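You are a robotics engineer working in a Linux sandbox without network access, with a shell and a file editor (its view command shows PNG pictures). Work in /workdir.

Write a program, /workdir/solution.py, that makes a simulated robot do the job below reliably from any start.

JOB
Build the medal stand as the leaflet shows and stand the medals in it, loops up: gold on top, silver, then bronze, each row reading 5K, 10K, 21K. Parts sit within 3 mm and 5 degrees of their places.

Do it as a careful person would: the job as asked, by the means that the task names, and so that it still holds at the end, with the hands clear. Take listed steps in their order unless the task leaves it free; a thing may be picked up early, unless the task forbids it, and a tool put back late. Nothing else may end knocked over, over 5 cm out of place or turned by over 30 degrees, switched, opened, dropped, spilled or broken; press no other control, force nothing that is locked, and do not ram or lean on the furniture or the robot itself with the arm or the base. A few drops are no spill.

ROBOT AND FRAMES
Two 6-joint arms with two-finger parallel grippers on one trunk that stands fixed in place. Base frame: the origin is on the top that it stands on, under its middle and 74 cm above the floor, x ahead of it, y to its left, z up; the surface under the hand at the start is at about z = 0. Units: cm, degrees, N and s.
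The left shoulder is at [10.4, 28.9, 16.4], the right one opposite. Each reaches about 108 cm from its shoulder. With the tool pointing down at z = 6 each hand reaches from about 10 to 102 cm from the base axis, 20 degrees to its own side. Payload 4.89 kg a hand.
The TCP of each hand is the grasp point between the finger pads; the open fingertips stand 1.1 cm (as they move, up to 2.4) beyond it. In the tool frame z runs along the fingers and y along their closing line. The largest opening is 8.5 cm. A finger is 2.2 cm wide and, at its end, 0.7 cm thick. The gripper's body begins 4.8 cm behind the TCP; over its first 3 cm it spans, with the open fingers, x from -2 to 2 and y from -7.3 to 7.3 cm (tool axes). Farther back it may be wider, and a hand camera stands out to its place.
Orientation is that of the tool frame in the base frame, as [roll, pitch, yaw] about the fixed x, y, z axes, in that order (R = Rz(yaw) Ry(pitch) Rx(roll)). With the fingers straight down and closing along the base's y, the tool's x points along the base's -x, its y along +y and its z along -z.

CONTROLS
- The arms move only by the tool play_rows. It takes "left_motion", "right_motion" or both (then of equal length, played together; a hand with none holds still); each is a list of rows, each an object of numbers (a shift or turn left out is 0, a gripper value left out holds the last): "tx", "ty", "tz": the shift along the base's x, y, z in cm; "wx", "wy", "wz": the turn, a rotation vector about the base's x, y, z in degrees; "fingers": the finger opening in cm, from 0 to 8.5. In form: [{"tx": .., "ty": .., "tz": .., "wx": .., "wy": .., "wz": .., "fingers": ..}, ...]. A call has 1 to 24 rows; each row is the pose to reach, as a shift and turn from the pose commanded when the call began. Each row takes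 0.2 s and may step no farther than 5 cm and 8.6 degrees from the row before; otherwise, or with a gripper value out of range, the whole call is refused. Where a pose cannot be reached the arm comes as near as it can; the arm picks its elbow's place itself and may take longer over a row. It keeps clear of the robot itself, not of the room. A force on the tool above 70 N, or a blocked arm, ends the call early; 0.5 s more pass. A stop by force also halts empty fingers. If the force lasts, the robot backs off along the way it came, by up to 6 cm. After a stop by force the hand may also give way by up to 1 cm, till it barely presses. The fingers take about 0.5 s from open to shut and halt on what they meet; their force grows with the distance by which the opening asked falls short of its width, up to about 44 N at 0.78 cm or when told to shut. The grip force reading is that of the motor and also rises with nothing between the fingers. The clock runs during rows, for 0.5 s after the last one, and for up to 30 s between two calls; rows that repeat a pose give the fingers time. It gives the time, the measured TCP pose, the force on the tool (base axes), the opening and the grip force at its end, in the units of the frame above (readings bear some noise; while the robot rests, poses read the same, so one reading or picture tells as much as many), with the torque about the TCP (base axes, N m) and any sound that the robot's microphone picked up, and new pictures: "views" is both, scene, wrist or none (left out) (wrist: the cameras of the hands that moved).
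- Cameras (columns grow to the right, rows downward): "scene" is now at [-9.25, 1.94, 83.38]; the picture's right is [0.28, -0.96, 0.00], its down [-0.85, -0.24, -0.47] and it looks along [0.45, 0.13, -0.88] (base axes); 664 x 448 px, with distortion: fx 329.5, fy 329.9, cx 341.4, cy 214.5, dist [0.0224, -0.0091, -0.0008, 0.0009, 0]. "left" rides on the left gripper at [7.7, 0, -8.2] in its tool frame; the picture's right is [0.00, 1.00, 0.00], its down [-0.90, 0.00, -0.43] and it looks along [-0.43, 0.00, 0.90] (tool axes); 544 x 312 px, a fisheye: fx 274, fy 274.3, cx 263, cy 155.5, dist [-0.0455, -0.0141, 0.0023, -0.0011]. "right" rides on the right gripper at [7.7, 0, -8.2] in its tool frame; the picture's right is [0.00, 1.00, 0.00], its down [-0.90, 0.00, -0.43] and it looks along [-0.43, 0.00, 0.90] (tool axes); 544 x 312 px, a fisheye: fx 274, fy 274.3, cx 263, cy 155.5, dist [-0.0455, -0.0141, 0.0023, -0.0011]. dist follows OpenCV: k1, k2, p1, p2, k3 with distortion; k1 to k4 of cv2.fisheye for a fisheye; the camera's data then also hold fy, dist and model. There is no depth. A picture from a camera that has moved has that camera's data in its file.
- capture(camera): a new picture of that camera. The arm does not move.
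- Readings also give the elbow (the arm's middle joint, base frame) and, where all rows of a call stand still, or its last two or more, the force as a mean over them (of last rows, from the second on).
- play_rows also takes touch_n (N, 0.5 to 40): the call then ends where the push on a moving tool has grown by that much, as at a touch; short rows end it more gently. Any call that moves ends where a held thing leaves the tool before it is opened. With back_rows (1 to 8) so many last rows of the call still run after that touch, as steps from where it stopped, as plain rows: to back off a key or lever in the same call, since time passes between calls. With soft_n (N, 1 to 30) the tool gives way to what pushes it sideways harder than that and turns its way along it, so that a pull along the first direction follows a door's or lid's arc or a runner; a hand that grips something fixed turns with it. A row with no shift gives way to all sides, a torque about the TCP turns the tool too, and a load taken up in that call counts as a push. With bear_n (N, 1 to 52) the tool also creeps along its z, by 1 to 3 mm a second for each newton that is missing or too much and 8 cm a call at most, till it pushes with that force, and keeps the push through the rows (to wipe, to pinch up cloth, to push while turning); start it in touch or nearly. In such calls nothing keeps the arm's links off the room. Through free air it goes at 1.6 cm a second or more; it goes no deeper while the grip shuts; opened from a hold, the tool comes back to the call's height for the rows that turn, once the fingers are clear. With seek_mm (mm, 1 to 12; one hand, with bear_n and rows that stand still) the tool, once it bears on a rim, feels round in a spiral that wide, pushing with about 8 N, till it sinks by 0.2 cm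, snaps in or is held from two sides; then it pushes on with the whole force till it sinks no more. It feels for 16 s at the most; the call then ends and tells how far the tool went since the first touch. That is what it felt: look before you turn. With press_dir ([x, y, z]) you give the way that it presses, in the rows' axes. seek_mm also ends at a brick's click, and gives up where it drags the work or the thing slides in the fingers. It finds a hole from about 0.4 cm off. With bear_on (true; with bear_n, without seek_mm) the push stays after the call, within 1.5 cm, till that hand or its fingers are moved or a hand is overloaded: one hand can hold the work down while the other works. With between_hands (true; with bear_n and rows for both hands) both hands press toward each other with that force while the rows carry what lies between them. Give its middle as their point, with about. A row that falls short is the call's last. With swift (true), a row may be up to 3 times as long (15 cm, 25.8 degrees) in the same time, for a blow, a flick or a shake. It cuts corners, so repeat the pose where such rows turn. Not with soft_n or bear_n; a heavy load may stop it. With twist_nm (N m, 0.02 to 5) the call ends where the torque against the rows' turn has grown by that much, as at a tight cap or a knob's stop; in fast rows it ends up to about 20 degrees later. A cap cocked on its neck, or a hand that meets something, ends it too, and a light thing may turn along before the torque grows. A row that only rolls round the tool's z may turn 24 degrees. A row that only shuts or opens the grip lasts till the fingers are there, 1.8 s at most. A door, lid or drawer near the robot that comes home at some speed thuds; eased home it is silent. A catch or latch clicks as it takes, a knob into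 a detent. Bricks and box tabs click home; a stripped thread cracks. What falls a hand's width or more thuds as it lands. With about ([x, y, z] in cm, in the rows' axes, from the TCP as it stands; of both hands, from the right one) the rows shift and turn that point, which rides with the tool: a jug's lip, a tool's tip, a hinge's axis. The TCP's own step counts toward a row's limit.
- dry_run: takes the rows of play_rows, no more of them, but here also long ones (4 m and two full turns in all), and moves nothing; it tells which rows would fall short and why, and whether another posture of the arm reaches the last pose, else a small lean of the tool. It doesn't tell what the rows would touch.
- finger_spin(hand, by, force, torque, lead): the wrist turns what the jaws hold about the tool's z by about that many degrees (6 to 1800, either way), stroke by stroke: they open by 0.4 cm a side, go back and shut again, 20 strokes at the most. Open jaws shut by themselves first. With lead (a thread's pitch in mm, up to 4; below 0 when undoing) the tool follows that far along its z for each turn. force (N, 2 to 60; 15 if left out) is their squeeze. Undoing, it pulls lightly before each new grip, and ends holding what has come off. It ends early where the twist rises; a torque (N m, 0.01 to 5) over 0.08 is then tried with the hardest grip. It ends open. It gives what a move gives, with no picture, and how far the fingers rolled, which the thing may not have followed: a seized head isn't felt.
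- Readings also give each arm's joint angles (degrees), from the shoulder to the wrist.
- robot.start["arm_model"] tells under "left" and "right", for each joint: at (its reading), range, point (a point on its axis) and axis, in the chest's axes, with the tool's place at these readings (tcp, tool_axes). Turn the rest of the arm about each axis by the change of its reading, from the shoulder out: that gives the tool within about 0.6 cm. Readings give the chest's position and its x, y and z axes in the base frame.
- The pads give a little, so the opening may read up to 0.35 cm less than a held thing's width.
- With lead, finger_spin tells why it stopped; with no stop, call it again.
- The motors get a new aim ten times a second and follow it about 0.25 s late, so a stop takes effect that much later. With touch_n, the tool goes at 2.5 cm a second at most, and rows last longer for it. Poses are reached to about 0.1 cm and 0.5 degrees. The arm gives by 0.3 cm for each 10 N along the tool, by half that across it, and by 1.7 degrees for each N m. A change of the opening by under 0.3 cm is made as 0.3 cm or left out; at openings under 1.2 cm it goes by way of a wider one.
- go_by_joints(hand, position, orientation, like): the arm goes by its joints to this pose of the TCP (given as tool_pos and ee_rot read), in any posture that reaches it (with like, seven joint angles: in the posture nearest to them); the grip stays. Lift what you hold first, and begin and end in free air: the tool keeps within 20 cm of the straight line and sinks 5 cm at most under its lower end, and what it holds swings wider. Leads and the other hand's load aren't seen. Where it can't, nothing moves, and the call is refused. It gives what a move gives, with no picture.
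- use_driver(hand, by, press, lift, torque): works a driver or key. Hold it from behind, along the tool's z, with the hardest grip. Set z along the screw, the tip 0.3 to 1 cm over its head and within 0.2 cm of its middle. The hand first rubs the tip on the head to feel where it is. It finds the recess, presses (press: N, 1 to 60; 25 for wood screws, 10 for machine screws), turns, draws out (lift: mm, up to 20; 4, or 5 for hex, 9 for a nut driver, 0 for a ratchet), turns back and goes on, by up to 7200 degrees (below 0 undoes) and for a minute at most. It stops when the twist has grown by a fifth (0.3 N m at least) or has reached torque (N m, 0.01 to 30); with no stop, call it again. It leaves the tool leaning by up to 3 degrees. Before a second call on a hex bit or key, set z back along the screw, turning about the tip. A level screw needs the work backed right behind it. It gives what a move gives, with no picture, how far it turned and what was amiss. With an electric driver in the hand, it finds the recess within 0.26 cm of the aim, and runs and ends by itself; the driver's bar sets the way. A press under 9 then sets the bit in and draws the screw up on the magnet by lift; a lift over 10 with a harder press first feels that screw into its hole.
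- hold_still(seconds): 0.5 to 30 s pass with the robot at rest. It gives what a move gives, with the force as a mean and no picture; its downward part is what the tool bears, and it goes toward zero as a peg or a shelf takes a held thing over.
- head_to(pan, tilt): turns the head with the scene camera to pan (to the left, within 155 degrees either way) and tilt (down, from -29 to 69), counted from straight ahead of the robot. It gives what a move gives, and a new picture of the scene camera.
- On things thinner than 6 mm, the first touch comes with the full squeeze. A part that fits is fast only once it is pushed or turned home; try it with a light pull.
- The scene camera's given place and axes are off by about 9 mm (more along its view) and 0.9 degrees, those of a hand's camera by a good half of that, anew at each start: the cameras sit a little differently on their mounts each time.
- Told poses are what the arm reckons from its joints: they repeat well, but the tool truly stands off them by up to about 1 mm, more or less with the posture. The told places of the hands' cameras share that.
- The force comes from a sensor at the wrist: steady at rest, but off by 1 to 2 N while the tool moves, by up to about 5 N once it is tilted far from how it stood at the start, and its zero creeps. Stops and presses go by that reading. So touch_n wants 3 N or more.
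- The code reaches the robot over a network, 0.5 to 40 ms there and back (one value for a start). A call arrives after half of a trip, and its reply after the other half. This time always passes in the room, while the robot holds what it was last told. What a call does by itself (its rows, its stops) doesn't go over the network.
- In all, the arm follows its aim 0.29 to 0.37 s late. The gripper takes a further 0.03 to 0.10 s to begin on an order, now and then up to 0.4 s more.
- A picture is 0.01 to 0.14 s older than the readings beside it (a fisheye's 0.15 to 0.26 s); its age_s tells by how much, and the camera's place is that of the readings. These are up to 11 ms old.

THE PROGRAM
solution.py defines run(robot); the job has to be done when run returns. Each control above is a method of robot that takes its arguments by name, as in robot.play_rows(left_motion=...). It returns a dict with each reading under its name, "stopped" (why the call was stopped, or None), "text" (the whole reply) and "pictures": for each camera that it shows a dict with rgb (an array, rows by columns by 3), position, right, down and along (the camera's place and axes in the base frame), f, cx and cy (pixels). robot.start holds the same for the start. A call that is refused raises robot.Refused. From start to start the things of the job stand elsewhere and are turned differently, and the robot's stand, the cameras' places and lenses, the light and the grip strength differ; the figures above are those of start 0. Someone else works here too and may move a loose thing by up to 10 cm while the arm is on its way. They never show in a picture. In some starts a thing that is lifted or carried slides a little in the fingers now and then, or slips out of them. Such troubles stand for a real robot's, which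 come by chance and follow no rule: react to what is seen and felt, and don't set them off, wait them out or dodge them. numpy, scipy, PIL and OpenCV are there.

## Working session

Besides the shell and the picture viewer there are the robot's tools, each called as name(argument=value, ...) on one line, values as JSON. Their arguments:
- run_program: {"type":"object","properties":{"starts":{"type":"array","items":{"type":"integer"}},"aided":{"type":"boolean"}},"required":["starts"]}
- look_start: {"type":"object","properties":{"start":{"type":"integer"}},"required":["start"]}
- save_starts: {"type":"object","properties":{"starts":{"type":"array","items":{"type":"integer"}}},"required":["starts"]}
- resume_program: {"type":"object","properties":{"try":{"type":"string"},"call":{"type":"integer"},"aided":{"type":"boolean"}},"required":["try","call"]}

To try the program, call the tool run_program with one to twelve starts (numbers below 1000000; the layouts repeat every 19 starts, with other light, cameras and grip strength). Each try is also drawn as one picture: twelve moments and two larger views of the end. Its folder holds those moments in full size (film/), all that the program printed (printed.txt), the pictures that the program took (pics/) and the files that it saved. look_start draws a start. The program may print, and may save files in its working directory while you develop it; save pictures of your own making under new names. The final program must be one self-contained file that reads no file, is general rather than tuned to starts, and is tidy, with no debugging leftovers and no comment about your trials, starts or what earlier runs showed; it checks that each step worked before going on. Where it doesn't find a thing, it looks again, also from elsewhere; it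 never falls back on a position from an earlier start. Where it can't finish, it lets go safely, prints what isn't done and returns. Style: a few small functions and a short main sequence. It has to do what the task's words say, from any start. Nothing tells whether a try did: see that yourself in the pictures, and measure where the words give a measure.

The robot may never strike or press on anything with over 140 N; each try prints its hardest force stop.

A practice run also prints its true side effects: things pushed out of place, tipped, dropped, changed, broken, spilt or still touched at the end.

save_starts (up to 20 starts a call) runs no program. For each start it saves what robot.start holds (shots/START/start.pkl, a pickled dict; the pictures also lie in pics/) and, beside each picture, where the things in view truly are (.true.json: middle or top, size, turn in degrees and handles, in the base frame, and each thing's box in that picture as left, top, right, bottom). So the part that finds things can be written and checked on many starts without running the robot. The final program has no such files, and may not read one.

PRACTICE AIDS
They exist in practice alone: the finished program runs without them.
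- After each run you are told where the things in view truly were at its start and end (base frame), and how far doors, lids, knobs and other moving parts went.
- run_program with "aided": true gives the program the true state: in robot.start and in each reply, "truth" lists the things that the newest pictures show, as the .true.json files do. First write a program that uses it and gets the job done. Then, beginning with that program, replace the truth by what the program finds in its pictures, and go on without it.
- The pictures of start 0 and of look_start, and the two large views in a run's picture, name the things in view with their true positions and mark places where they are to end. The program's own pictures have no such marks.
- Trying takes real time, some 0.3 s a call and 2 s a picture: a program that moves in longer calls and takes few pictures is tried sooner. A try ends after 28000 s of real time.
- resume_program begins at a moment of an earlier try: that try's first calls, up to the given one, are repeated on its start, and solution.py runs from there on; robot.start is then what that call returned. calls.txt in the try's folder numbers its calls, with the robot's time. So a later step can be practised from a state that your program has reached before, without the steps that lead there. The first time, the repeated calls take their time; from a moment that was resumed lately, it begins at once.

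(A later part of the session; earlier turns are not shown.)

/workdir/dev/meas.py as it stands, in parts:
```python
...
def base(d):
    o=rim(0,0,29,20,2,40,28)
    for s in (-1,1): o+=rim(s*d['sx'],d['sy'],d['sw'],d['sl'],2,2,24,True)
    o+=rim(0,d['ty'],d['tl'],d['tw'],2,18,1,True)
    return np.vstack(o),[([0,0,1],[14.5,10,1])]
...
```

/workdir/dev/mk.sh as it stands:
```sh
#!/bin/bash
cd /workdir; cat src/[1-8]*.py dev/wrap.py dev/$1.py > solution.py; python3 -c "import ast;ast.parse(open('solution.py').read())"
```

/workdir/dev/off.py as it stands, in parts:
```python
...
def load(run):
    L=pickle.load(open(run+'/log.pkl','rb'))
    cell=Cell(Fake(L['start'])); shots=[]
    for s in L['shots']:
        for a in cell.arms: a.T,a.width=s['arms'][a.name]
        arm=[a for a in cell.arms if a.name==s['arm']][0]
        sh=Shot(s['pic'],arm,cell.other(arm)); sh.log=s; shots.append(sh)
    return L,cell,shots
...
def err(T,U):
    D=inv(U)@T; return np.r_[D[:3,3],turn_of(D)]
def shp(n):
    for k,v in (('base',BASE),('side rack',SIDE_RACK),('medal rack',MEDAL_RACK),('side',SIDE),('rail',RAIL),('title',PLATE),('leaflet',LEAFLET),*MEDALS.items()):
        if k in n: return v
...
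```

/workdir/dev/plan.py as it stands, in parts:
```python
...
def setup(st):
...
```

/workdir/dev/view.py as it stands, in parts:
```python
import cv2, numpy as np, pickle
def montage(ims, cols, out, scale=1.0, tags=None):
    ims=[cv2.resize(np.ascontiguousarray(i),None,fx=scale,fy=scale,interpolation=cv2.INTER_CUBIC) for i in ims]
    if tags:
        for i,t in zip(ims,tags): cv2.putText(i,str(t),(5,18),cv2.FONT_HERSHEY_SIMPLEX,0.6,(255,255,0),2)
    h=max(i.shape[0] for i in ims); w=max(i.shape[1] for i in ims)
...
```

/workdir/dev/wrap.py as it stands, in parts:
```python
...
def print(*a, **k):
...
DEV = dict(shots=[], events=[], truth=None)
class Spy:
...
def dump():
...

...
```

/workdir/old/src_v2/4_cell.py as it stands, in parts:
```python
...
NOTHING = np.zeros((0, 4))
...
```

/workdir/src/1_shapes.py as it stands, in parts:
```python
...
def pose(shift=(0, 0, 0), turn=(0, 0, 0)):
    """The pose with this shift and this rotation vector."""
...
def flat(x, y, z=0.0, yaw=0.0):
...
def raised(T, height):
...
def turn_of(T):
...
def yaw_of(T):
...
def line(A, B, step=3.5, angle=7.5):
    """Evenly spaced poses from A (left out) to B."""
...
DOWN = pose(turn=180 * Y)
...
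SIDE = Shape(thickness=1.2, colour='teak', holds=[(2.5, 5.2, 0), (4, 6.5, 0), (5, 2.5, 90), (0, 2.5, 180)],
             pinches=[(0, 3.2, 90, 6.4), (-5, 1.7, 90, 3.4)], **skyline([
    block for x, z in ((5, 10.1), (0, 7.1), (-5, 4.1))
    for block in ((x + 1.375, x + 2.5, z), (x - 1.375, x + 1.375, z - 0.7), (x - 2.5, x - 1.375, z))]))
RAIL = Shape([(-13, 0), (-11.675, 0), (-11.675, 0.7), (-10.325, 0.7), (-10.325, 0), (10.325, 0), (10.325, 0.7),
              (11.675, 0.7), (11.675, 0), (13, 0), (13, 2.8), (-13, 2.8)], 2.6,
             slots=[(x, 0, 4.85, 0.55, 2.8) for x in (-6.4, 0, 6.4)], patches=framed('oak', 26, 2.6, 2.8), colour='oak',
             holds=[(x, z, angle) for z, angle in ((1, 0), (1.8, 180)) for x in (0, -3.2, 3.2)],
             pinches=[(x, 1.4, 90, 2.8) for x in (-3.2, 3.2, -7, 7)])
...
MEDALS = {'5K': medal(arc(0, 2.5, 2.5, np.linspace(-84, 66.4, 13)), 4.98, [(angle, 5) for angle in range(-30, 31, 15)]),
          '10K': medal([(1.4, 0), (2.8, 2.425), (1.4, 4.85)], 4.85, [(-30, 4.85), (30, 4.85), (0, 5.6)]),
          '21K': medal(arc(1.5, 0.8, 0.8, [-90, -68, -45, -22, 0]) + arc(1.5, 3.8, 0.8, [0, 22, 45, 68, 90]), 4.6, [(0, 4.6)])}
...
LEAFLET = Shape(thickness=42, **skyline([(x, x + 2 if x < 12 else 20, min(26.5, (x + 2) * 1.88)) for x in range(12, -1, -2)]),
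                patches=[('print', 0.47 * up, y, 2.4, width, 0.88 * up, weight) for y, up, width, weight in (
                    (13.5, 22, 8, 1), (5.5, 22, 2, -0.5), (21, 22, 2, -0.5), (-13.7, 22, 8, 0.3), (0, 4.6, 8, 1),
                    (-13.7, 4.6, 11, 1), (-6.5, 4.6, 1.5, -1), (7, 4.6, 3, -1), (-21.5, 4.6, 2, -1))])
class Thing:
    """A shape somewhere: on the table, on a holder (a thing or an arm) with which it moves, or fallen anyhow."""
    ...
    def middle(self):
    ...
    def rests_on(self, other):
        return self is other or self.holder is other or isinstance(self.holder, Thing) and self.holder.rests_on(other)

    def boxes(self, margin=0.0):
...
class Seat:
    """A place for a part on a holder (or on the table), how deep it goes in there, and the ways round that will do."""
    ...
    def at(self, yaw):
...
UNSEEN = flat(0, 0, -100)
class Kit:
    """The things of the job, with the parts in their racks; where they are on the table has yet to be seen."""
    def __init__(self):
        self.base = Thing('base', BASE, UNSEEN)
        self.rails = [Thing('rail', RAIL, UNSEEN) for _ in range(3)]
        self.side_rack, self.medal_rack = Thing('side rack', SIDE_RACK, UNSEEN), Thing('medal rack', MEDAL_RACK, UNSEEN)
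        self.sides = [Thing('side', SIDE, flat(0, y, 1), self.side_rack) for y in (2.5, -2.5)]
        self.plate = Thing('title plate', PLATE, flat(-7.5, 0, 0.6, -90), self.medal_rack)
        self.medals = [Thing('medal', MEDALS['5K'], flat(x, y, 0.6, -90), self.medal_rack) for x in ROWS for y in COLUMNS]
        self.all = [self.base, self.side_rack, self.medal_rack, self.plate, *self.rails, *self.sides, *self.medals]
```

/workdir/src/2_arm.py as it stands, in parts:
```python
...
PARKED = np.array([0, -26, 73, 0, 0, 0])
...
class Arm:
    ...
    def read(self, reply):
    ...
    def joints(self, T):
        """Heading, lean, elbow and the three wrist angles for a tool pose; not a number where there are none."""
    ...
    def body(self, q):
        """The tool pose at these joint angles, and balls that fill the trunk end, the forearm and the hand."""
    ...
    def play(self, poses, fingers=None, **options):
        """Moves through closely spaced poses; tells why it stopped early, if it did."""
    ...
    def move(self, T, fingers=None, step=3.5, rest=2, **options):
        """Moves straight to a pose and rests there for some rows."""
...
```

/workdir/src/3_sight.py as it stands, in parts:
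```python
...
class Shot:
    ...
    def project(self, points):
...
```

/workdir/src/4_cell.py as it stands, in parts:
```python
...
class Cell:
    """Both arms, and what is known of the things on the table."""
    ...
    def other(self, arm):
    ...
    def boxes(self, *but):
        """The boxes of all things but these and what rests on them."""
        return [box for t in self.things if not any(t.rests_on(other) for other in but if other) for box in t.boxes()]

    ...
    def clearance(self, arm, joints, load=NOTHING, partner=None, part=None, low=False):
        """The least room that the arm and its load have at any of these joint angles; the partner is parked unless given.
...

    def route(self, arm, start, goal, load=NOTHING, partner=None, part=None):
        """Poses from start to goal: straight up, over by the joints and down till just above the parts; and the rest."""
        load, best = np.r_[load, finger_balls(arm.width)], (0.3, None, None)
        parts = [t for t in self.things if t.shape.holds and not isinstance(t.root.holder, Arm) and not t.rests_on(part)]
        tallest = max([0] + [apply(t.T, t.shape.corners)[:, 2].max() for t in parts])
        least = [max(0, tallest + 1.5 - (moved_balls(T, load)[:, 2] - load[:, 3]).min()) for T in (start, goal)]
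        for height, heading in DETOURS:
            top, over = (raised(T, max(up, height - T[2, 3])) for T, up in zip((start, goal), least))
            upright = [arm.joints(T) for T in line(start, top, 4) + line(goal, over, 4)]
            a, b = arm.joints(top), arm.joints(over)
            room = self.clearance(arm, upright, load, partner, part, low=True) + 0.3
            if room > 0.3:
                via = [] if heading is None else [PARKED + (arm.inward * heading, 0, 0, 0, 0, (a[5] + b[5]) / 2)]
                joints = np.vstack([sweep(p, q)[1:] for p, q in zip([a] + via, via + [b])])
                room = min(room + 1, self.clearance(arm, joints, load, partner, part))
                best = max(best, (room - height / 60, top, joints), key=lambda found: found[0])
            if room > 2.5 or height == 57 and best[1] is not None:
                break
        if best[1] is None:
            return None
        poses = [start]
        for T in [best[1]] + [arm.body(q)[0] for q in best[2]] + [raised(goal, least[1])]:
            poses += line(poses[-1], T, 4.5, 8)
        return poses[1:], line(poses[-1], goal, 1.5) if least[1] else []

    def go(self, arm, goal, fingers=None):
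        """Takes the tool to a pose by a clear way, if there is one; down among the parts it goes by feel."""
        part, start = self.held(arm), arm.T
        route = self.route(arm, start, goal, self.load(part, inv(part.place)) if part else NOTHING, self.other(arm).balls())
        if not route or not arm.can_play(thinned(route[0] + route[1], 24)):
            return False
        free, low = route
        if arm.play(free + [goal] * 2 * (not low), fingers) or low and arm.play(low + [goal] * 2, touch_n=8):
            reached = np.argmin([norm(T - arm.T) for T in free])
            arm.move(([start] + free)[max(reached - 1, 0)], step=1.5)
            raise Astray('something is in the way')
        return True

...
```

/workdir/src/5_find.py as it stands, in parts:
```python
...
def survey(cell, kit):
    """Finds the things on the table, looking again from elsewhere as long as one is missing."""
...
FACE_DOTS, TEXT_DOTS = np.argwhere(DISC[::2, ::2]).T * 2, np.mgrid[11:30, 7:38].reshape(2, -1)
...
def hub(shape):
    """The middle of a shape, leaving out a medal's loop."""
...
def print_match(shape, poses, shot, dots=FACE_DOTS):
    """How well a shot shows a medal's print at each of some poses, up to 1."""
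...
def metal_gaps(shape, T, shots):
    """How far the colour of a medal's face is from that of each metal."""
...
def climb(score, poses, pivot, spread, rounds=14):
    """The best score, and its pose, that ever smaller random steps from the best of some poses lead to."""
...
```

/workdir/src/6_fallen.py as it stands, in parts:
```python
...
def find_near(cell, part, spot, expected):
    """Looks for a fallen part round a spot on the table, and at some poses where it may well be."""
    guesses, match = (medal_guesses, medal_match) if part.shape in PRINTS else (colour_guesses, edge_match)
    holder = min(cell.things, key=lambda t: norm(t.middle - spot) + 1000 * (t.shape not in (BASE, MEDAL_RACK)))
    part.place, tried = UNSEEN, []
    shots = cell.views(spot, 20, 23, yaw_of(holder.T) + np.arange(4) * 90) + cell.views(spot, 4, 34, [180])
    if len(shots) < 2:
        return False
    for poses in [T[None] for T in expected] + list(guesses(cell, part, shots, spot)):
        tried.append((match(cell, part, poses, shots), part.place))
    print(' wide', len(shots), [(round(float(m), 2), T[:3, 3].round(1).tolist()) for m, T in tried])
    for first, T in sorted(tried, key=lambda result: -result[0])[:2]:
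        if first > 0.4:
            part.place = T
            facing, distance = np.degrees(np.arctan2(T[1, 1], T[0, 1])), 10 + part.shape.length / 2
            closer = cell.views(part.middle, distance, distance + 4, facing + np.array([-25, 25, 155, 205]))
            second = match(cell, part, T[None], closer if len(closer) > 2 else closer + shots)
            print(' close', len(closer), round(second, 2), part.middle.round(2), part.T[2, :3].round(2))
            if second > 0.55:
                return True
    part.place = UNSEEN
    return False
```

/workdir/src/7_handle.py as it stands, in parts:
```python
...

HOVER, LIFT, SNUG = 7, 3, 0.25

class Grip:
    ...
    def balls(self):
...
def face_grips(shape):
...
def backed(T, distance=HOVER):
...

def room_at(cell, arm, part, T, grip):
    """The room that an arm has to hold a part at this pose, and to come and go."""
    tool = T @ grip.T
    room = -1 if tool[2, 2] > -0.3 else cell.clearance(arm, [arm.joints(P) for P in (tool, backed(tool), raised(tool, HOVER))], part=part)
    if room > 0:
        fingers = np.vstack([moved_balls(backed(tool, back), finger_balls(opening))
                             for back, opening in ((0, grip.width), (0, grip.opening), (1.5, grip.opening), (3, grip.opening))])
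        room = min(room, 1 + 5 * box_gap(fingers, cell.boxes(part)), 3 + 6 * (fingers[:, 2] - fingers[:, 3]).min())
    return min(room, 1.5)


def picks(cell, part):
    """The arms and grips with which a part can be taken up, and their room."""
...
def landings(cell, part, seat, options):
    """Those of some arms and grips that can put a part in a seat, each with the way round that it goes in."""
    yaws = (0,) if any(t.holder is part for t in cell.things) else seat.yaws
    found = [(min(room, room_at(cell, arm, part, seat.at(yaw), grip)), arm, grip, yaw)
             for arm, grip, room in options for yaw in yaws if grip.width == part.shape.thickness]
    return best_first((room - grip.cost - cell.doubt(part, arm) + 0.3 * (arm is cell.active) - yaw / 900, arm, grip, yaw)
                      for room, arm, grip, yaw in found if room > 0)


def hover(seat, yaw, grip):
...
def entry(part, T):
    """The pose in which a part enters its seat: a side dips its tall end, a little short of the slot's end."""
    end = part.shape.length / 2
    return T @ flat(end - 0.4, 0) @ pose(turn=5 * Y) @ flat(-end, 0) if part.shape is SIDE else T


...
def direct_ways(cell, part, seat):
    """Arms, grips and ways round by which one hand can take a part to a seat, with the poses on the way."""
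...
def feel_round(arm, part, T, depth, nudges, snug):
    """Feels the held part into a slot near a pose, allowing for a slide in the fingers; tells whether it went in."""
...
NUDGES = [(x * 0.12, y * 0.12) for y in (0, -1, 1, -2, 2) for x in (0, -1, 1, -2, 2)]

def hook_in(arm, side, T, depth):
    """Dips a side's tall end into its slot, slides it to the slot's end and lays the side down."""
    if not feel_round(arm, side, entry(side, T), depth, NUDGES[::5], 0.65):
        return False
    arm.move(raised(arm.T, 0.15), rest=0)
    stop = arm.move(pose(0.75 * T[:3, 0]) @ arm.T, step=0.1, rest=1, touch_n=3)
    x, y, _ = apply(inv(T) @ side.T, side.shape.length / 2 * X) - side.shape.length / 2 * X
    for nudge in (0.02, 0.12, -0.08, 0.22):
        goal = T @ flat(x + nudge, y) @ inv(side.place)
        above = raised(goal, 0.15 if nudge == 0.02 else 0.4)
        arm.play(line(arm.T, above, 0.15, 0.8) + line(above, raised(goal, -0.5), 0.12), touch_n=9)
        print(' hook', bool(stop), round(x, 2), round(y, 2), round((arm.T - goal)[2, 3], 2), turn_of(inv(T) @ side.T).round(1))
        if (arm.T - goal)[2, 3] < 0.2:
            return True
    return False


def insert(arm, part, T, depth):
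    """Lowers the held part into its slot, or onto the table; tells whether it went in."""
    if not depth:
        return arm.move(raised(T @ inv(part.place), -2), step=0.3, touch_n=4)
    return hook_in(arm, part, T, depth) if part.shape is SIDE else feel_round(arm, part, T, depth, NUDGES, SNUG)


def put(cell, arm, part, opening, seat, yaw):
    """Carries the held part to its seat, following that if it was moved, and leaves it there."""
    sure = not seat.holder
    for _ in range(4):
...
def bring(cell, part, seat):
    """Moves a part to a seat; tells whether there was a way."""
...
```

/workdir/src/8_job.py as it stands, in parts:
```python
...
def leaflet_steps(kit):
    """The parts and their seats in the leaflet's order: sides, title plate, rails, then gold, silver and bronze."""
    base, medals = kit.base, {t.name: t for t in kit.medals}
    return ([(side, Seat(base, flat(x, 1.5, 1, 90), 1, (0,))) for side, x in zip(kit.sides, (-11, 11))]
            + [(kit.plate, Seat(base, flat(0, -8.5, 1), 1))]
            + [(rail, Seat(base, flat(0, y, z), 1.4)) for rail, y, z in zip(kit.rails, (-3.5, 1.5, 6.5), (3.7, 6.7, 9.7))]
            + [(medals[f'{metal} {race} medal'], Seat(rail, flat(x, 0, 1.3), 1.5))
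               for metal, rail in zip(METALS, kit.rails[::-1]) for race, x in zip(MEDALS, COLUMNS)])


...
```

```bash
cd /workdir && cat >> dev/off.py <<'EOF'
def kit_of(cell,shot):
    "a kit with the logged state of a shot"
    kit=Kit(); raw=shot.log['things']; used=set()
    order=[kit.base,None,kit.side_rack,*kit.sides,kit.medal_rack,kit.plate,*kit.medals,*kit.rails]
    names=[r[0] for r in raw]; things=[]
    pools={'base':[kit.base],'side rack':[kit.side_rack],'side':list(kit.sides),'medal rack':[kit.medal_rack],'title plate':[kit.plate],'rail':list(kit.rails)}
    med=list(kit.medals)
    for n,T,h in raw:
        if n=='leaflet': t=Thing('leaflet',LEAFLET,T)
        elif 'K medal' in n: t=med.pop(0); t.name,t.shape=n,MEDALS[n.split()[1]]
        else: t=pools[n].pop(0)
        t.place,t.holder=T.copy(),None; things.append(t)
    for t,(n,T,h) in zip(things,raw):
        if h in('left','right'): t.put(T,[a for a in cell.arms if a.name==h][0])
        elif h:
            c=[u for u in things if u.name==h]
            t.put(T,min(c,key=lambda u:norm((inv(u.T)@T)[1:3,3]-(0,1.3))))
    cell.things=things; cell.walls[1]=max(69,kit.base.T[1,3]+70)
    return kit
def at_shot(run,n):
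    L,cell,shots=load(run); shot=[s for s in shots if s.log['n']<=n][-1]
    for a in cell.arms: a.T,a.width=shot.log['arms'][a.name]
    for a in cell.arms: a.parked=a.balls() if a is not shot.arm else a.body(PARKED+(a.inward*90,0,0,0,0,0))[1]
    cell.active=shot.arm; shot.arm.mount=shot.log['mount'].copy()
    return L,cell,kit_of(cell,shot),shot
EOF
cat > dev/t40.py <<'EOF'
exec(open('/workdir/dev/off.py').read())
L,cell,kit,shot=at_shot('runs/013_start5',125)
print([(t.name,t.T[:2,3].round(1).tolist(),round(yaw_of(t.T))) for t in cell.things if 'K' not in t.name],[a.foot for a in cell.arms])
kit.rails[2].place=flat(47.7,-20.2,0,60) if 0 else kit.rails[2].place
steps=leaflet_steps(kit)
for part in kit.sides:
  for _,seat in steps[:2]:
    o=picks(cell,part); l=landings(cell,part,seat,o)
    print(part.T[:2,3].round(1),seat.at(0)[:2,3].round(1),'picks',collections.Counter(a.name for a,_,_ in o),'land',collections.Counter(a.name for a,_,_ in l),'direct',collections.Counter(w[0].name for w in direct_ways(cell,part,seat)))
    for a in cell.arms:
        free=[(a,g,1.5) for g in face_grips(SIDE)]
        print('   ',a.name,[(turn_of(g.T@DOWN).round().tolist(),round(room_at(cell,a,part,seat.at(0),g),1),round(room_at(cell,a,part,entry(part,seat.at(0)),g),1)) for _,g,_ in landings(cell,part,seat,free)][:6])
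EOF
OMP_NUM_THREADS=1 python3 dev/t40.py
```

```text
[('base', [18.8, 17.0], -4), ('leaflet', [53.8, 19.2], -12), ('side rack', [29.7, 42.0], 3), ('side', [29.6, 44.5], 3), ('side', [29.8, 39.5], 3), ('medal rack', [33.5, -11.3], -22), ('title plate', [26.5, -8.5], -112), ('rail', [41.0, 17.0], 90), ('rail', [16.0, -13.0], 90), ('rail', [35.1, 51.4], 0)] [array([ 5.99, 41.99, 16.41]), array([  5.99, -42.01,  16.41])]
[29.6 44.5] [ 8.  19.3] picks Counter({'left': 19, 'right': 2}) land Counter({'left': 2}) direct Counter({'left': 2})
    left [([0.0, -0.0, 0.0], np.float64(1.2), -inf), ([-19.0, 0.0, 179.0], 1.5, 1.5), ([0.0, -12.0, 0.0], 1.5, 1.5), ([-37.0, 0.0, 176.0], 1.5, 1.5), ([0.0, -24.0, 0.0], 1.5, 1.5), ([-19.0, 0.0, 179.0], 1.5, 1.5)]
    right [([0.0, -0.0, 0.0], 1.5, 1.5), ([0.0, -0.0, 180.0], 1.5, np.float64(1.4)), ([0.0, 12.0, 0.0], 1.5, 1.5), ([0.0, -0.0, 0.0], 1.5, 1.5), ([0.0, 24.0, 0.0], 1.5, np.float64(-0.2)), ([0.0, -0.0, 180.0], np.float64(1.2), np.float64(0.0))]
[29.6 44.5] [29.9 17.8] picks Counter({'left': 19, 'right': 2}) land Counter({'left': 18, 'right': 2}) direct Counter({'left': 10})
    left [([0.0, -0.0, 0.0], 1.5, 1.5), ([0.0, -0.0, 180.0], 1.5, 1.5), ([0.0, 12.0, 0.0], 1.5, 1.5), ([-19.0, 0.0, 179.0], 1.5, 1.5), ([0.0, -12.0, 0.0], 1.5, 1.5), ([19.0, -0.0, 179.0], 1.5, 1.5)]
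    right [([0.0, -0.0, 0.0], 1.5, 1.5), ([0.0, -0.0, 180.0], 1.5, 1.5), ([0.0, 12.0, 0.0], 1.5, 1.5), ([-19.0, 0.0, 179.0], 1.5, 1.5), ([0.0, -12.0, 0.0], 1.5, 1.5), ([19.0, -0.0, 179.0], 1.5, 1.5)]
[29.8 39.5] [ 8.  19.3] picks Counter({'left': 19, 'right': 12}) land Counter({'right': 6, 'left': 4}) direct Counter({'left': 4, 'right': 4})
    left [([0.0, -0.0, 0.0], np.float64(1.2), -inf), ([-19.0, 0.0, 179.0], 1.5, 1.5), ([0.0, -12.0, 0.0], 1.5, 1.5), ([-37.0, 0.0, 176.0], 1.5, 1.5), ([0.0, -24.0, 0.0], 1.5, 1.5), ([-19.0, 0.0, 179.0], 1.5, 1.5)]
    right [([0.0, -0.0, 0.0], 1.5, 1.5), ([0.0, -0.0, 180.0], 1.5, np.float64(1.4)), ([0.0, 12.0, 0.0], 1.5, 1.5), ([0.0, -0.0, 0.0], 1.5, 1.5), ([0.0, 24.0, 0.0], 1.5, np.float64(-0.2)), ([0.0, -0.0, 180.0], np.float64(1.2), np.float64(0.0))]
[29.8 39.5] [29.9 17.8] picks Counter({'left': 19, 'right': 12}) land Counter({'left': 19, 'right': 12}) direct Counter({'left': 6, 'right': 4})
    left [([0.0, -0.0, 0.0], 1.5, 1.5), ([0.0, -0.0, 180.0], 1.5, 1.5), ([0.0, 12.0, 0.0], 1.5, 1.5), ([-19.0, 0.0, 179.0], 1.5, 1.5), ([0.0, -12.0, 0.0], 1.5, 1.5), ([19.0, -0.0, 179.0], 1.5, 1.5)]
    right [([0.0, -0.0, 0.0], 1.5, 1.5), ([0.0, -0.0, 180.0], 1.5, 1.5), ([0.0, 12.0, 0.0], 1.5, 1.5), ([-19.0, 0.0, 179.0], 1.5, 1.5), ([0.0, -12.0, 0.0], 1.5, 1.5), ([19.0, -0.0, 179.0], 1.5, 1.5)]
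```

```bash
cd /workdir && cat > dev/t41.py <<'EOF'
__name__='x'
exec(open('/workdir/dev/plan.py').read())
for st in range(19):
    cell,kit=setup(st)
    f=lambda t:'(%.0f,%.0f,%.0f)'%(*t.T[:2,3],yaw_of(t.T))
    print(st,'B',f(kit.base),'S',f(kit.side_rack),'M',f(kit.medal_rack),'R',*map(f,kit.rails),'foot',cell.arms[0].foot.round(1))
EOF
OMP_NUM_THREADS=1 python3 dev/t41.py
```

```text
0 B (25,13,6) S (27,32,4) M (20,-13,-9) R (32,44,-2) (32,48,0) (32,58,-6) foot [ 6.  42.  16.4]
1 B (15,17,0) S (24,36,7) M (17,-11,-3) R (33,72,-167) (29,51,178) (20,63,0) foot [ 6.  42.  16.4]
2 B (26,10,-85) S (31,33,-1) M (35,-20,-3) R (34,41,0) (44,48,8) (28,60,-168) foot [ 6.  42.  16.4]
3 B (31,-7,-179) S (28,14,2) M (29,-42,9) R (44,44,-153) (50,34,2) (45,26,4) foot [ 6.  42.  16.4]
4 B (32,2,174) S (29,23,6) M (31,-28,-19) R (32,33,-4) (37,38,-1) (28,53,-9) foot [ 6.  42.  16.4]
5 B (19,17,-4) S (30,42,3) M (33,-11,-22) R (35,51,0) (45,57,3) (51,66,177) foot [ 6.  42.  16.4]
6 B (22,-3,10) S (28,18,0) M (34,-29,2) R (30,27,4) (32,33,-3) (34,44,-30) foot [ 6.  42.  16.4]
7 B (25,9,-172) S (37,31,23) M (22,-18,-4) R (33,66,2) (40,46,-14) (42,55,2) foot [ 6.  42.  16.4]
8 B (32,3,-174) S (35,24,-5) M (31,-32,-27) R (40,33,-1) (34,43,6) (40,56,-177) foot [ 6.  42.  16.4]
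9 B (23,-6,-6) S (24,19,38) M (27,-31,-4) R (40,32,3) (35,39,-2) (32,48,-167) foot [ 6.  42.  16.4]
10 B (29,10,17) S (38,34,-2) M (29,-19,22) R (40,43,1) (36,49,3) (29,58,0) foot [ 6.  42.  16.4]
11 B (36,8,-92) S (44,31,-7) M (23,-19,0) R (44,42,171) (44,52,-12) (31,64,-169) foot [ 6.  42.  16.4]
12 B (33,10,-92) S (31,33,-6) M (26,-21,11) R (33,43,-5) (28,50,0) (20,58,175) foot [ 6.  42.  16.4]
13 B (34,12,6) S (34,32,2) M (37,-18,30) R (47,41,-3) (37,46,3) (28,61,-173) foot [ 6.  42.  16.4]
14 B (29,14,-1) S (29,34,1) M (20,-17,-18) R (36,43,1) (34,49,-2) (34,67,-171) foot [ 6.  42.  16.4]
15 B (29,-6,-83) S (29,18,0) M (26,-36,-2) R (17,27,1) (38,35,-2) (30,48,0) foot [ 6.  42.  16.4]
16 B (34,-1,171) S (39,20,5) M (31,-32,-28) R (31,29,1) (36,33,0) (42,49,133) foot [ 6.  42.  16.4]
17 B (34,-9,91) S (34,12,0) M (31,-42,16) R (56,17,-159) (46,28,-1) (29,40,17) foot [ 6.  42.  16.4]
18 B (35,-3,100) S (23,25,-22) M (25,-32,-6) R (31,56,-4) (51,35,-20) (38,47,1) foot [ 6.  42.  16.4]
```

```bash
cd /workdir && cat > dev/t42.py <<'EOF'
exec(open('/workdir/dev/off.py').read())
L,cell,shots=load('runs/013_start15')
S=[s for s in shots if 549<s.log['n']<=574]+[s for s in shots if 811<s.log['n']<=829]
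kit=kit_of(cell,[s for s in shots if s.log['n']<=542][-1])
m=[t for t in kit.medals if t.name=='bronze 5K medal'][0]; T0=m.T
ims=[]
for s in S:
    s.arm.mount=s.log['mount']
    near=np.array([flat(x,0,z) for x in np.linspace(-.3,.3,9) for z in np.linspace(-.3,.3,9)])
    a,T=climb(lambda P:print_match(m.shape,P,s),T0[None],hub(m.shape),(.1,0,.1,0,8,0)); b,T2=climb(lambda P:print_match(m.shape,P,s,TEXT_DOTS),T0[None],hub(m.shape),(.1,0,.1,0,8,0))
    print(s.log['n'],round(a,2),round(b,2),err(T2,T0).round(1),metal_gaps(m.shape,T2,[s]).round(2))
    c=s.project([m.middle])[0].astype(int); im=np.pad(s.lens['rgb'],((50,50),(50,50),(0,0)))[c[1]:c[1]+100,c[0]:c[0]+100]
    ims.append(cv2.resize(im,None,fx=2.5,fy=2.5,interpolation=cv2.INTER_CUBIC))
montage(ims,5,'pics/m.png',1)
EOF
OMP_NUM_THREADS=1 python3 dev/t42.py
```

```text
552 0.12 0.12 [-0.4  0.   1.   0.   2.2  0. ] [0.61 0.   0.64]
556 0.56 0.69 [ 0.2 -0.   0.1 -0.  -2.   0. ] [0.42 0.69 0.06]
559 -0.0 -0.0 [ 0.  0.  0.  0. -0. -0.] [0.41 0.49 0.17]
562 0.54 0.68 [ 0.3  0.   0.1  0.  -0.2 -0. ] [0.41 0.66 0.03]
570 -0.0 -0.0 [ 0.  0.  0.  0. -0. -0.] [0.44 0.38 0.27]
574 -0.0 -0.0 [ 0.  0.  0.  0. -0. -0.] [0.48 0.32 0.34]
814 0.46 0.61 [ 0.3  0.  -0.1 -0.  -3.7  0. ] [0.43 0.55 0.12]
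817 0.41 0.51 [ 0.3  0.  -0.1  0.  -2.2 -0. ] [0.43 0.51 0.15]
820 0.39 0.58 [ 0.2  0.   0.1  0.  -0.5  0. ] [0.42 0.52 0.14]
829 0.38 0.49 [ 0.2  0.   0.1 -0.   0.7  0. ] [0.42 0.55 0.11]
```

View /workdir/pics/m.png

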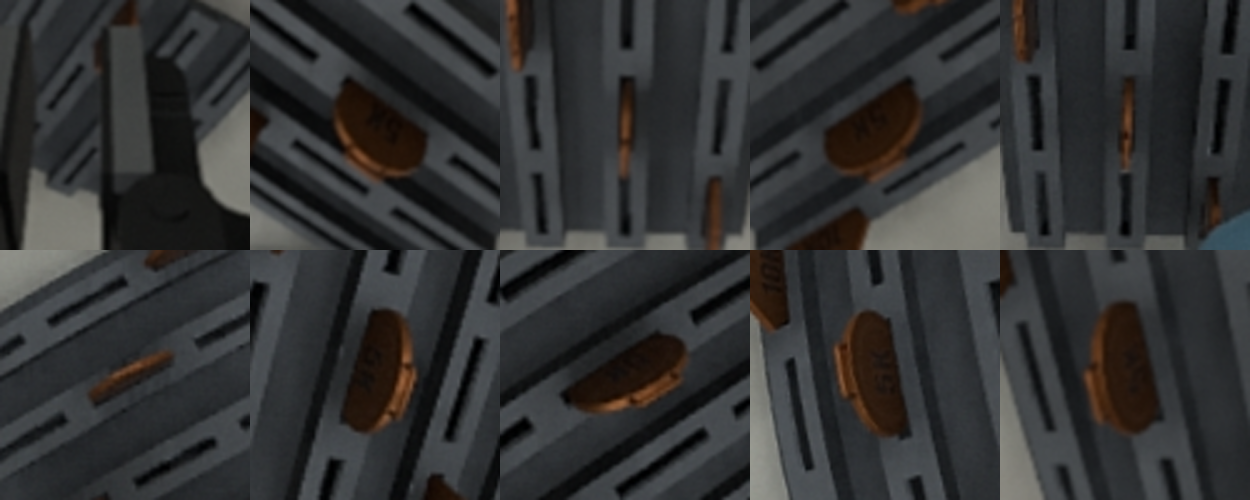

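```bash
cd /workdir && cat > dev/t43.py <<'EOF'
exec(open('/workdir/dev/off.py').read())
L,cell,kit,shot=at_shot('runs/013_start1',334)
steps=leaflet_steps(kit); part,seat=steps[5]; print(part.T[:3,3],seat.at(0)[:3,3])
arm=shot.arm; grip=next(face_grips(RAIL)); 
_c=Cell.clearance
def c(self,*a,**k):
    r=_c(self,*a,**k); print('%s%.2f'%('L' if k.get('low') else '',r),end=' '); return r
Cell.clearance=c
for w in (3.44,2.6):
  for dz in (0,-0.05,0.05):
    arm.width=w
    print(bool(cell.route(arm,raised(part.T@grip.T,LIFT+dz),hover(seat,0,grip.T),cell.load(part,grip.T),part=part)))
for a in cell.arms: print(a.joints(a.T).round())
print(arm.joints(hover(seat,0,grip.T)).round(1))
EOF
OMP_NUM_THREADS=1 python3 dev/t43.py
```

```text
[41.    37.187  0.   ] [15.292 23.782  9.743]
L6.52 2.78 True
L6.52 2.78 True
L6.53 2.78 True
L6.52 2.78 True
L6.52 2.78 True
L6.53 2.78 True
[-90. -26.  73.  -0.  -0.   0.]
[57. 59. 36. -0. -0.  3.]
[ 70.3  25.4  84.7   0.    0.  -71.2]
```

```bash
cd /workdir && cat >> dev/t43.py <<'EOF'
print('--')
part.put(part.T,arm); arm.T=raised(arm.T,0); G=inv(part.T)@pose((41.08,37.21,3.45))@flat(0,0,0,-120.1)@pose(turn=180*X)
print(turn_of(G@DOWN),G[:3,3],grip.T[:3,3])
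part.place=inv(G); arm.T=pose((41.09,37.21,6.4))@flat(0,0,0,-120.1)@pose(turn=180*X)
for yaw in (0,180):
    print(arm.joints(hover(seat,yaw,G)).round(1)); print(bool(cell.route(arm,arm.T,hover(seat,yaw,G),cell.load(part,G),cell.other(arm).balls())))
EOF
OMP_NUM_THREADS=1 python3 dev/t43.py | sed -n '/--/,$p'; sed -n 330,342p runs/013_start1/calls.txt; grep -n -B3 -A3 "^333" runs/013_start1/dbg.txt
```

```text
--
[ 0.  -0.  -0.1] [ 0.06  -0.058  3.45 ] [-0.     0.     3.403]
[ 70.2  25.4  84.8   0.    0.  -71.2]
L5.65 -0.50 L-inf L-inf L-inf L-inf L-inf L-inf L-inf L-inf L-inf L-inf L-inf L-inf L-inf False
[ 70.4  25.5  84.6   0.    0.  108.7]
L5.65 -1.68 L-inf L-inf L-inf L-inf L-inf L-inf L-inf L-inf L-inf L-inf L-inf L-inf L-inf False
330 680.7 s dry_run
331 685.5 s play_rows
332 687.1 s play_rows
333 687.1 s dry_run
334 687.2 s capture
335 690.1 s play_rows
336 692.0 s play_rows
337 693.2 s play_rows
338 694.8 s play_rows
339 696.5 s dry_run
340 697.7 s play_rows
341 699.5 s play_rows
342 701.7 s play_rows
71-324  insert {(0, 0): 0.02}
72-329   look base 0.92 [ 0.02 -0.04  0.03]
73-329   check rail True 0.88 [-0.04 -0.01  0.09] [ 0.2 -0.3 -0.1]
74:333 rail right [ 0. -0.  0.] 2.6 0
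75-334   look rail 0.75 [ 0.05 -0.01  0.02]
76-337  take 0.02 2.6
77-338 MISHAP the rail did not go in
```

```bash
cd /workdir && cp -r src old/src_v4 && python3 - <<'EOF'
import re
def sub(f,a,b):
    s=open(f).read(); assert s.count(a)==1,(f,a,s.count(a)); open(f,'w').write(s.replace(a,b))
sub('src/1_shapes.py','''        return self is other or self.holder is other or isinstance(self.holder, Thing) and self.holder.rests_on(other)
''','''        if isinstance(self.holder, Thing):
            return self is other or self.holder.rests_on(other)
        return other is not None and other in (self, self.holder)
''')
sub('src/4_cell.py','for other in but if other)','for other in but)')
sub('src/4_cell.py','def route(self, arm, start, goal, load=NOTHING, partner=None, part=None):','def route(self, arm, start, goal, load=NOTHING, partner=None, part=None, need=0.3):')
sub('src/4_cell.py','(0.3, None, None)','(need, None, None)')
sub('src/4_cell.py','''            if room > 0.3:
                via''','''            if room > need:
                via''')
sub('src/4_cell.py','''        route = self.route(arm, start, goal, self.load(part, inv(part.place)) if part else NOTHING, self.other(arm).balls())
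''','''        load, need = (self.load(part, inv(part.place)), 0) if part else (NOTHING, 0.3)
        route = self.route(arm, start, goal, load, self.other(arm).balls(), need=need)
''')
s=open('src/7_handle.py').read()
a=s.index('def hook_in'); b=s.index('def insert')
s=s[:a]+'''def hook_in(arm, side, T, depth):
    """Dips a side's tall end into its slot, slides it to the slot's end and lays the side down.

    If the short end stays on the rim, the side turns in the fingers, and the hand has to turn further.
    """
    if not feel_round(arm, side, entry(side, T), depth, NUDGES[::5], 0.65):
        return False
    corner = flat(side.shape.length / 2, 0)
    side.put(raised(side.T, (T - side.T @ corner)[2, 3]), arm)
    level = (T @ inv(side.place))[2, 3]
    for slant in (SLANT, 4, 4):
        arm.move(raised(arm.T, 0.15), rest=0)
        stop = arm.move(pose(T[:3, 0]) @ arm.T, step=0.1, rest=1, touch_n=4)
        hinge = flat(*(side.T @ corner)[:2, 3], T[2, 3], yaw_of(T))
        above = hinge @ pose(PUSH() * X, -slant * Y) @ inv(hinge) @ arm.T
        arm.play(line(arm.T, above, 0.15, 0.8) + line(above, raised(above, -0.8), 0.12), touch_n=12)
        print(' hook', bool(stop), *(inv(T @ corner) @ hinge)[:2, 3].round(2), round(arm.T[2, 3] - level, 2), turn_of(inv(T) @ side.T).round(1))
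        if arm.T[2, 3] < level + 0.18:
            return True
    return False


def PUSH():
    return 0.18


'''+s[b:]
open('src/7_handle.py','w').write(s)
sub('src/7_handle.py','HOVER, LIFT, SNUG = 7, 3, 0.25','HOVER, LIFT, SNUG, SLANT = 7, 3, 0.25, 5')
sub('src/7_handle.py','pose(turn=5 * Y) @ flat(-end','pose(turn=SLANT * Y) @ flat(-end')
sub('src/7_handle.py','''    found = [(min(room, room_at(cell, arm, part, seat.at(yaw), grip)), arm, grip, yaw)
''','''    found = [(min(room, room_at(cell, arm, part, seat.at(yaw), grip, entry(part, seat.at(yaw)))), arm, grip, yaw)
''')
sub('src/7_handle.py','''def room_at(cell, arm, part, T, grip):
    """The room that an arm has to hold a part at this pose, and to come and go."""
    tool = T @ grip.T
    room = -1 if tool[2, 2] > -0.3 else cell.clearance(arm, [arm.joints(P) for P in (tool, backed(tool), raised(tool, HOVER))], part=part)
''','''def room_at(cell, arm, part, T, grip, *others):
    """The room that an arm has to hold a part at this pose or the others, and to come and go."""
    tool = T @ grip.T
    poses = [tool, backed(tool), raised(tool, HOVER)] + [other @ grip.T for other in others]
    room = -1 if tool[2, 2] > -0.3 else cell.clearance(arm, [arm.joints(P) for P in poses], part=part)
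''')
sub('src/8_job.py','''    return ([(side, Seat(base, flat(x, 1.5, 1, 90), 1, (0,))) for side, x in zip(kit.sides, (-11, 11))]
''','''    slots = sorted((Seat(base, flat(x, 1.5, 1, 90), 1, (0,)) for x in (-11, 11)), key=lambda seat: seat.at(0)[0, 3])
    return (list(zip(sorted(kit.sides, key=lambda side: side.T[1, 3]), slots))
''')
sub('src/6_fallen.py','''    part.place, tried = UNSEEN, []
''','''    part.place, tried = UNSEEN, []

    def score(poses, shots):
        return match(cell, part, poses, shots) + 0.2 * (part.home is not None and norm(part.T - part.home.at(0)) < 0.8)
''')
sub('src/6_fallen.py','tried.append((match(cell, part, poses, shots), part.place))','tried.append((score(poses, shots), part.place))')
sub('src/6_fallen.py','second = match(cell, part, T[None], closer','second = score(T[None], closer')
EOF
cat > dev/e8.py <<'EOF'

RNG = np.random.default_rng()
Q = []
def PUSH():
    return Q.pop() if Q else 0.18
def run(robot):
    cell, kit = Cell(Spy(robot)), Kit()
    try:
        for arm in cell.arms:
            arm.move(raised(arm.T, max(0, 42 - arm.T[2, 3])), 1.2)
        survey(cell, kit)
        steps = leaflet_steps.__wrapped__(kit) if 0 else None
        slots = sorted((Seat(kit.base, flat(x, 1.5, 1, 90), 1, (0,)) for x in (-11, 11)), key=lambda seat: seat.at(0)[0, 3])
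        side = min(kit.sides, key=lambda s: s.T[1, 3])
        for i in range(8):
            try:
                if i % 4 == 3: Q.append(-0.25); print('BAD PUSH')
                print('bring', bring(cell, side, slots[(i + 1) % 2]))
                DEV['truth'] = cell.robot.capture(camera=cell.active.name).get('truth')
                print('truth', [(np.round(t['centre'], 2).tolist(), t['foot_top_z']) for t in DEV['truth'] if 'stepped' in t['name'] and norm(t['centre'] - side.middle) < 3], side.middle.round(2))
            except Trouble as e:
                print('TROUBLE', e); break
    except Exception:
        print(traceback.format_exc())
    finally:
        dump()
EOF
dev/mk.sh e8; OMP_NUM_THREADS=1 timeout 550 python3 dev/plan.py "[1,5,6,9,17]"
```

```text
1 *l1.2h36 *l0.4h42 *l1.2h19 r0.5h25 r0.0h24 r0.0h24 r0.0h36 r0.0h56 r1.7h59 r0.0h26 r0.0h31 r0.0h29 l0.0h29 r0.0h31 r0.0h27 l0.0h29 l0.0h30 r0.0h27 133s
5 *l0.5h20 *l0.0h37 *l0.0h57 r0.0h24 NONE r0.0h20 r0.0h20 r0.0h23 r0.0h25 r0.0h24 r0.0h29 r0.0h27 r0.0h26 r0.0h28 r0.0h26 r0.0h27 r0.0h27 r0.0h26 44s
6 r0.8h24 r0.0h23 l0.0h20 l0.0h22 l0.0h29 l0.0h29 l0.0h25 l0.0h32 l0.0h30 l0.0h28 l0.0h30 l0.0h27 l0.0h28 r0.0h26 r0.0h26 9s
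9 l0.5h24 l0.0h25 l0.0h20 l0.0h37 l0.0h30 l0.4h22 l0.0h25 l0.0h31 l0.0h28 l0.0h28 l0.0h29 l0.0h27 l0.0h28 l0.0h29 l0.0h26 8s
17 r0.0h23 r0.0h26 l0.4h19 l0.0h36 l0.0h20 r0.0h26 r0.4h23 r0.0h26 r0.0h26 r0.0h26 r0.0h27 r0.0h27 r0.0h27 r0.0h26 l0.0h28 8s
```

```bash
cd /workdir && python3 - <<'EOF'
def sub(f,a,b):
    s=open(f).read(); assert s.count(a)==1,(f,a,s.count(a)); open(f,'w').write(s.replace(a,b))
sub('src/8_job.py','key=lambda seat: seat.at(0)[0, 3])','key=lambda seat: -seat.at(0)[0, 3])')
sub('src/8_job.py','key=lambda side: side.T[1, 3])','key=lambda side: -side.T[1, 3])')
EOF
dev/mk.sh e8; (OMP_NUM_THREADS=1 timeout 3000 python3 dev/plan.py "range(0,19)" > plan19.txt 2>&1 &)
```

```text
(no output)
```

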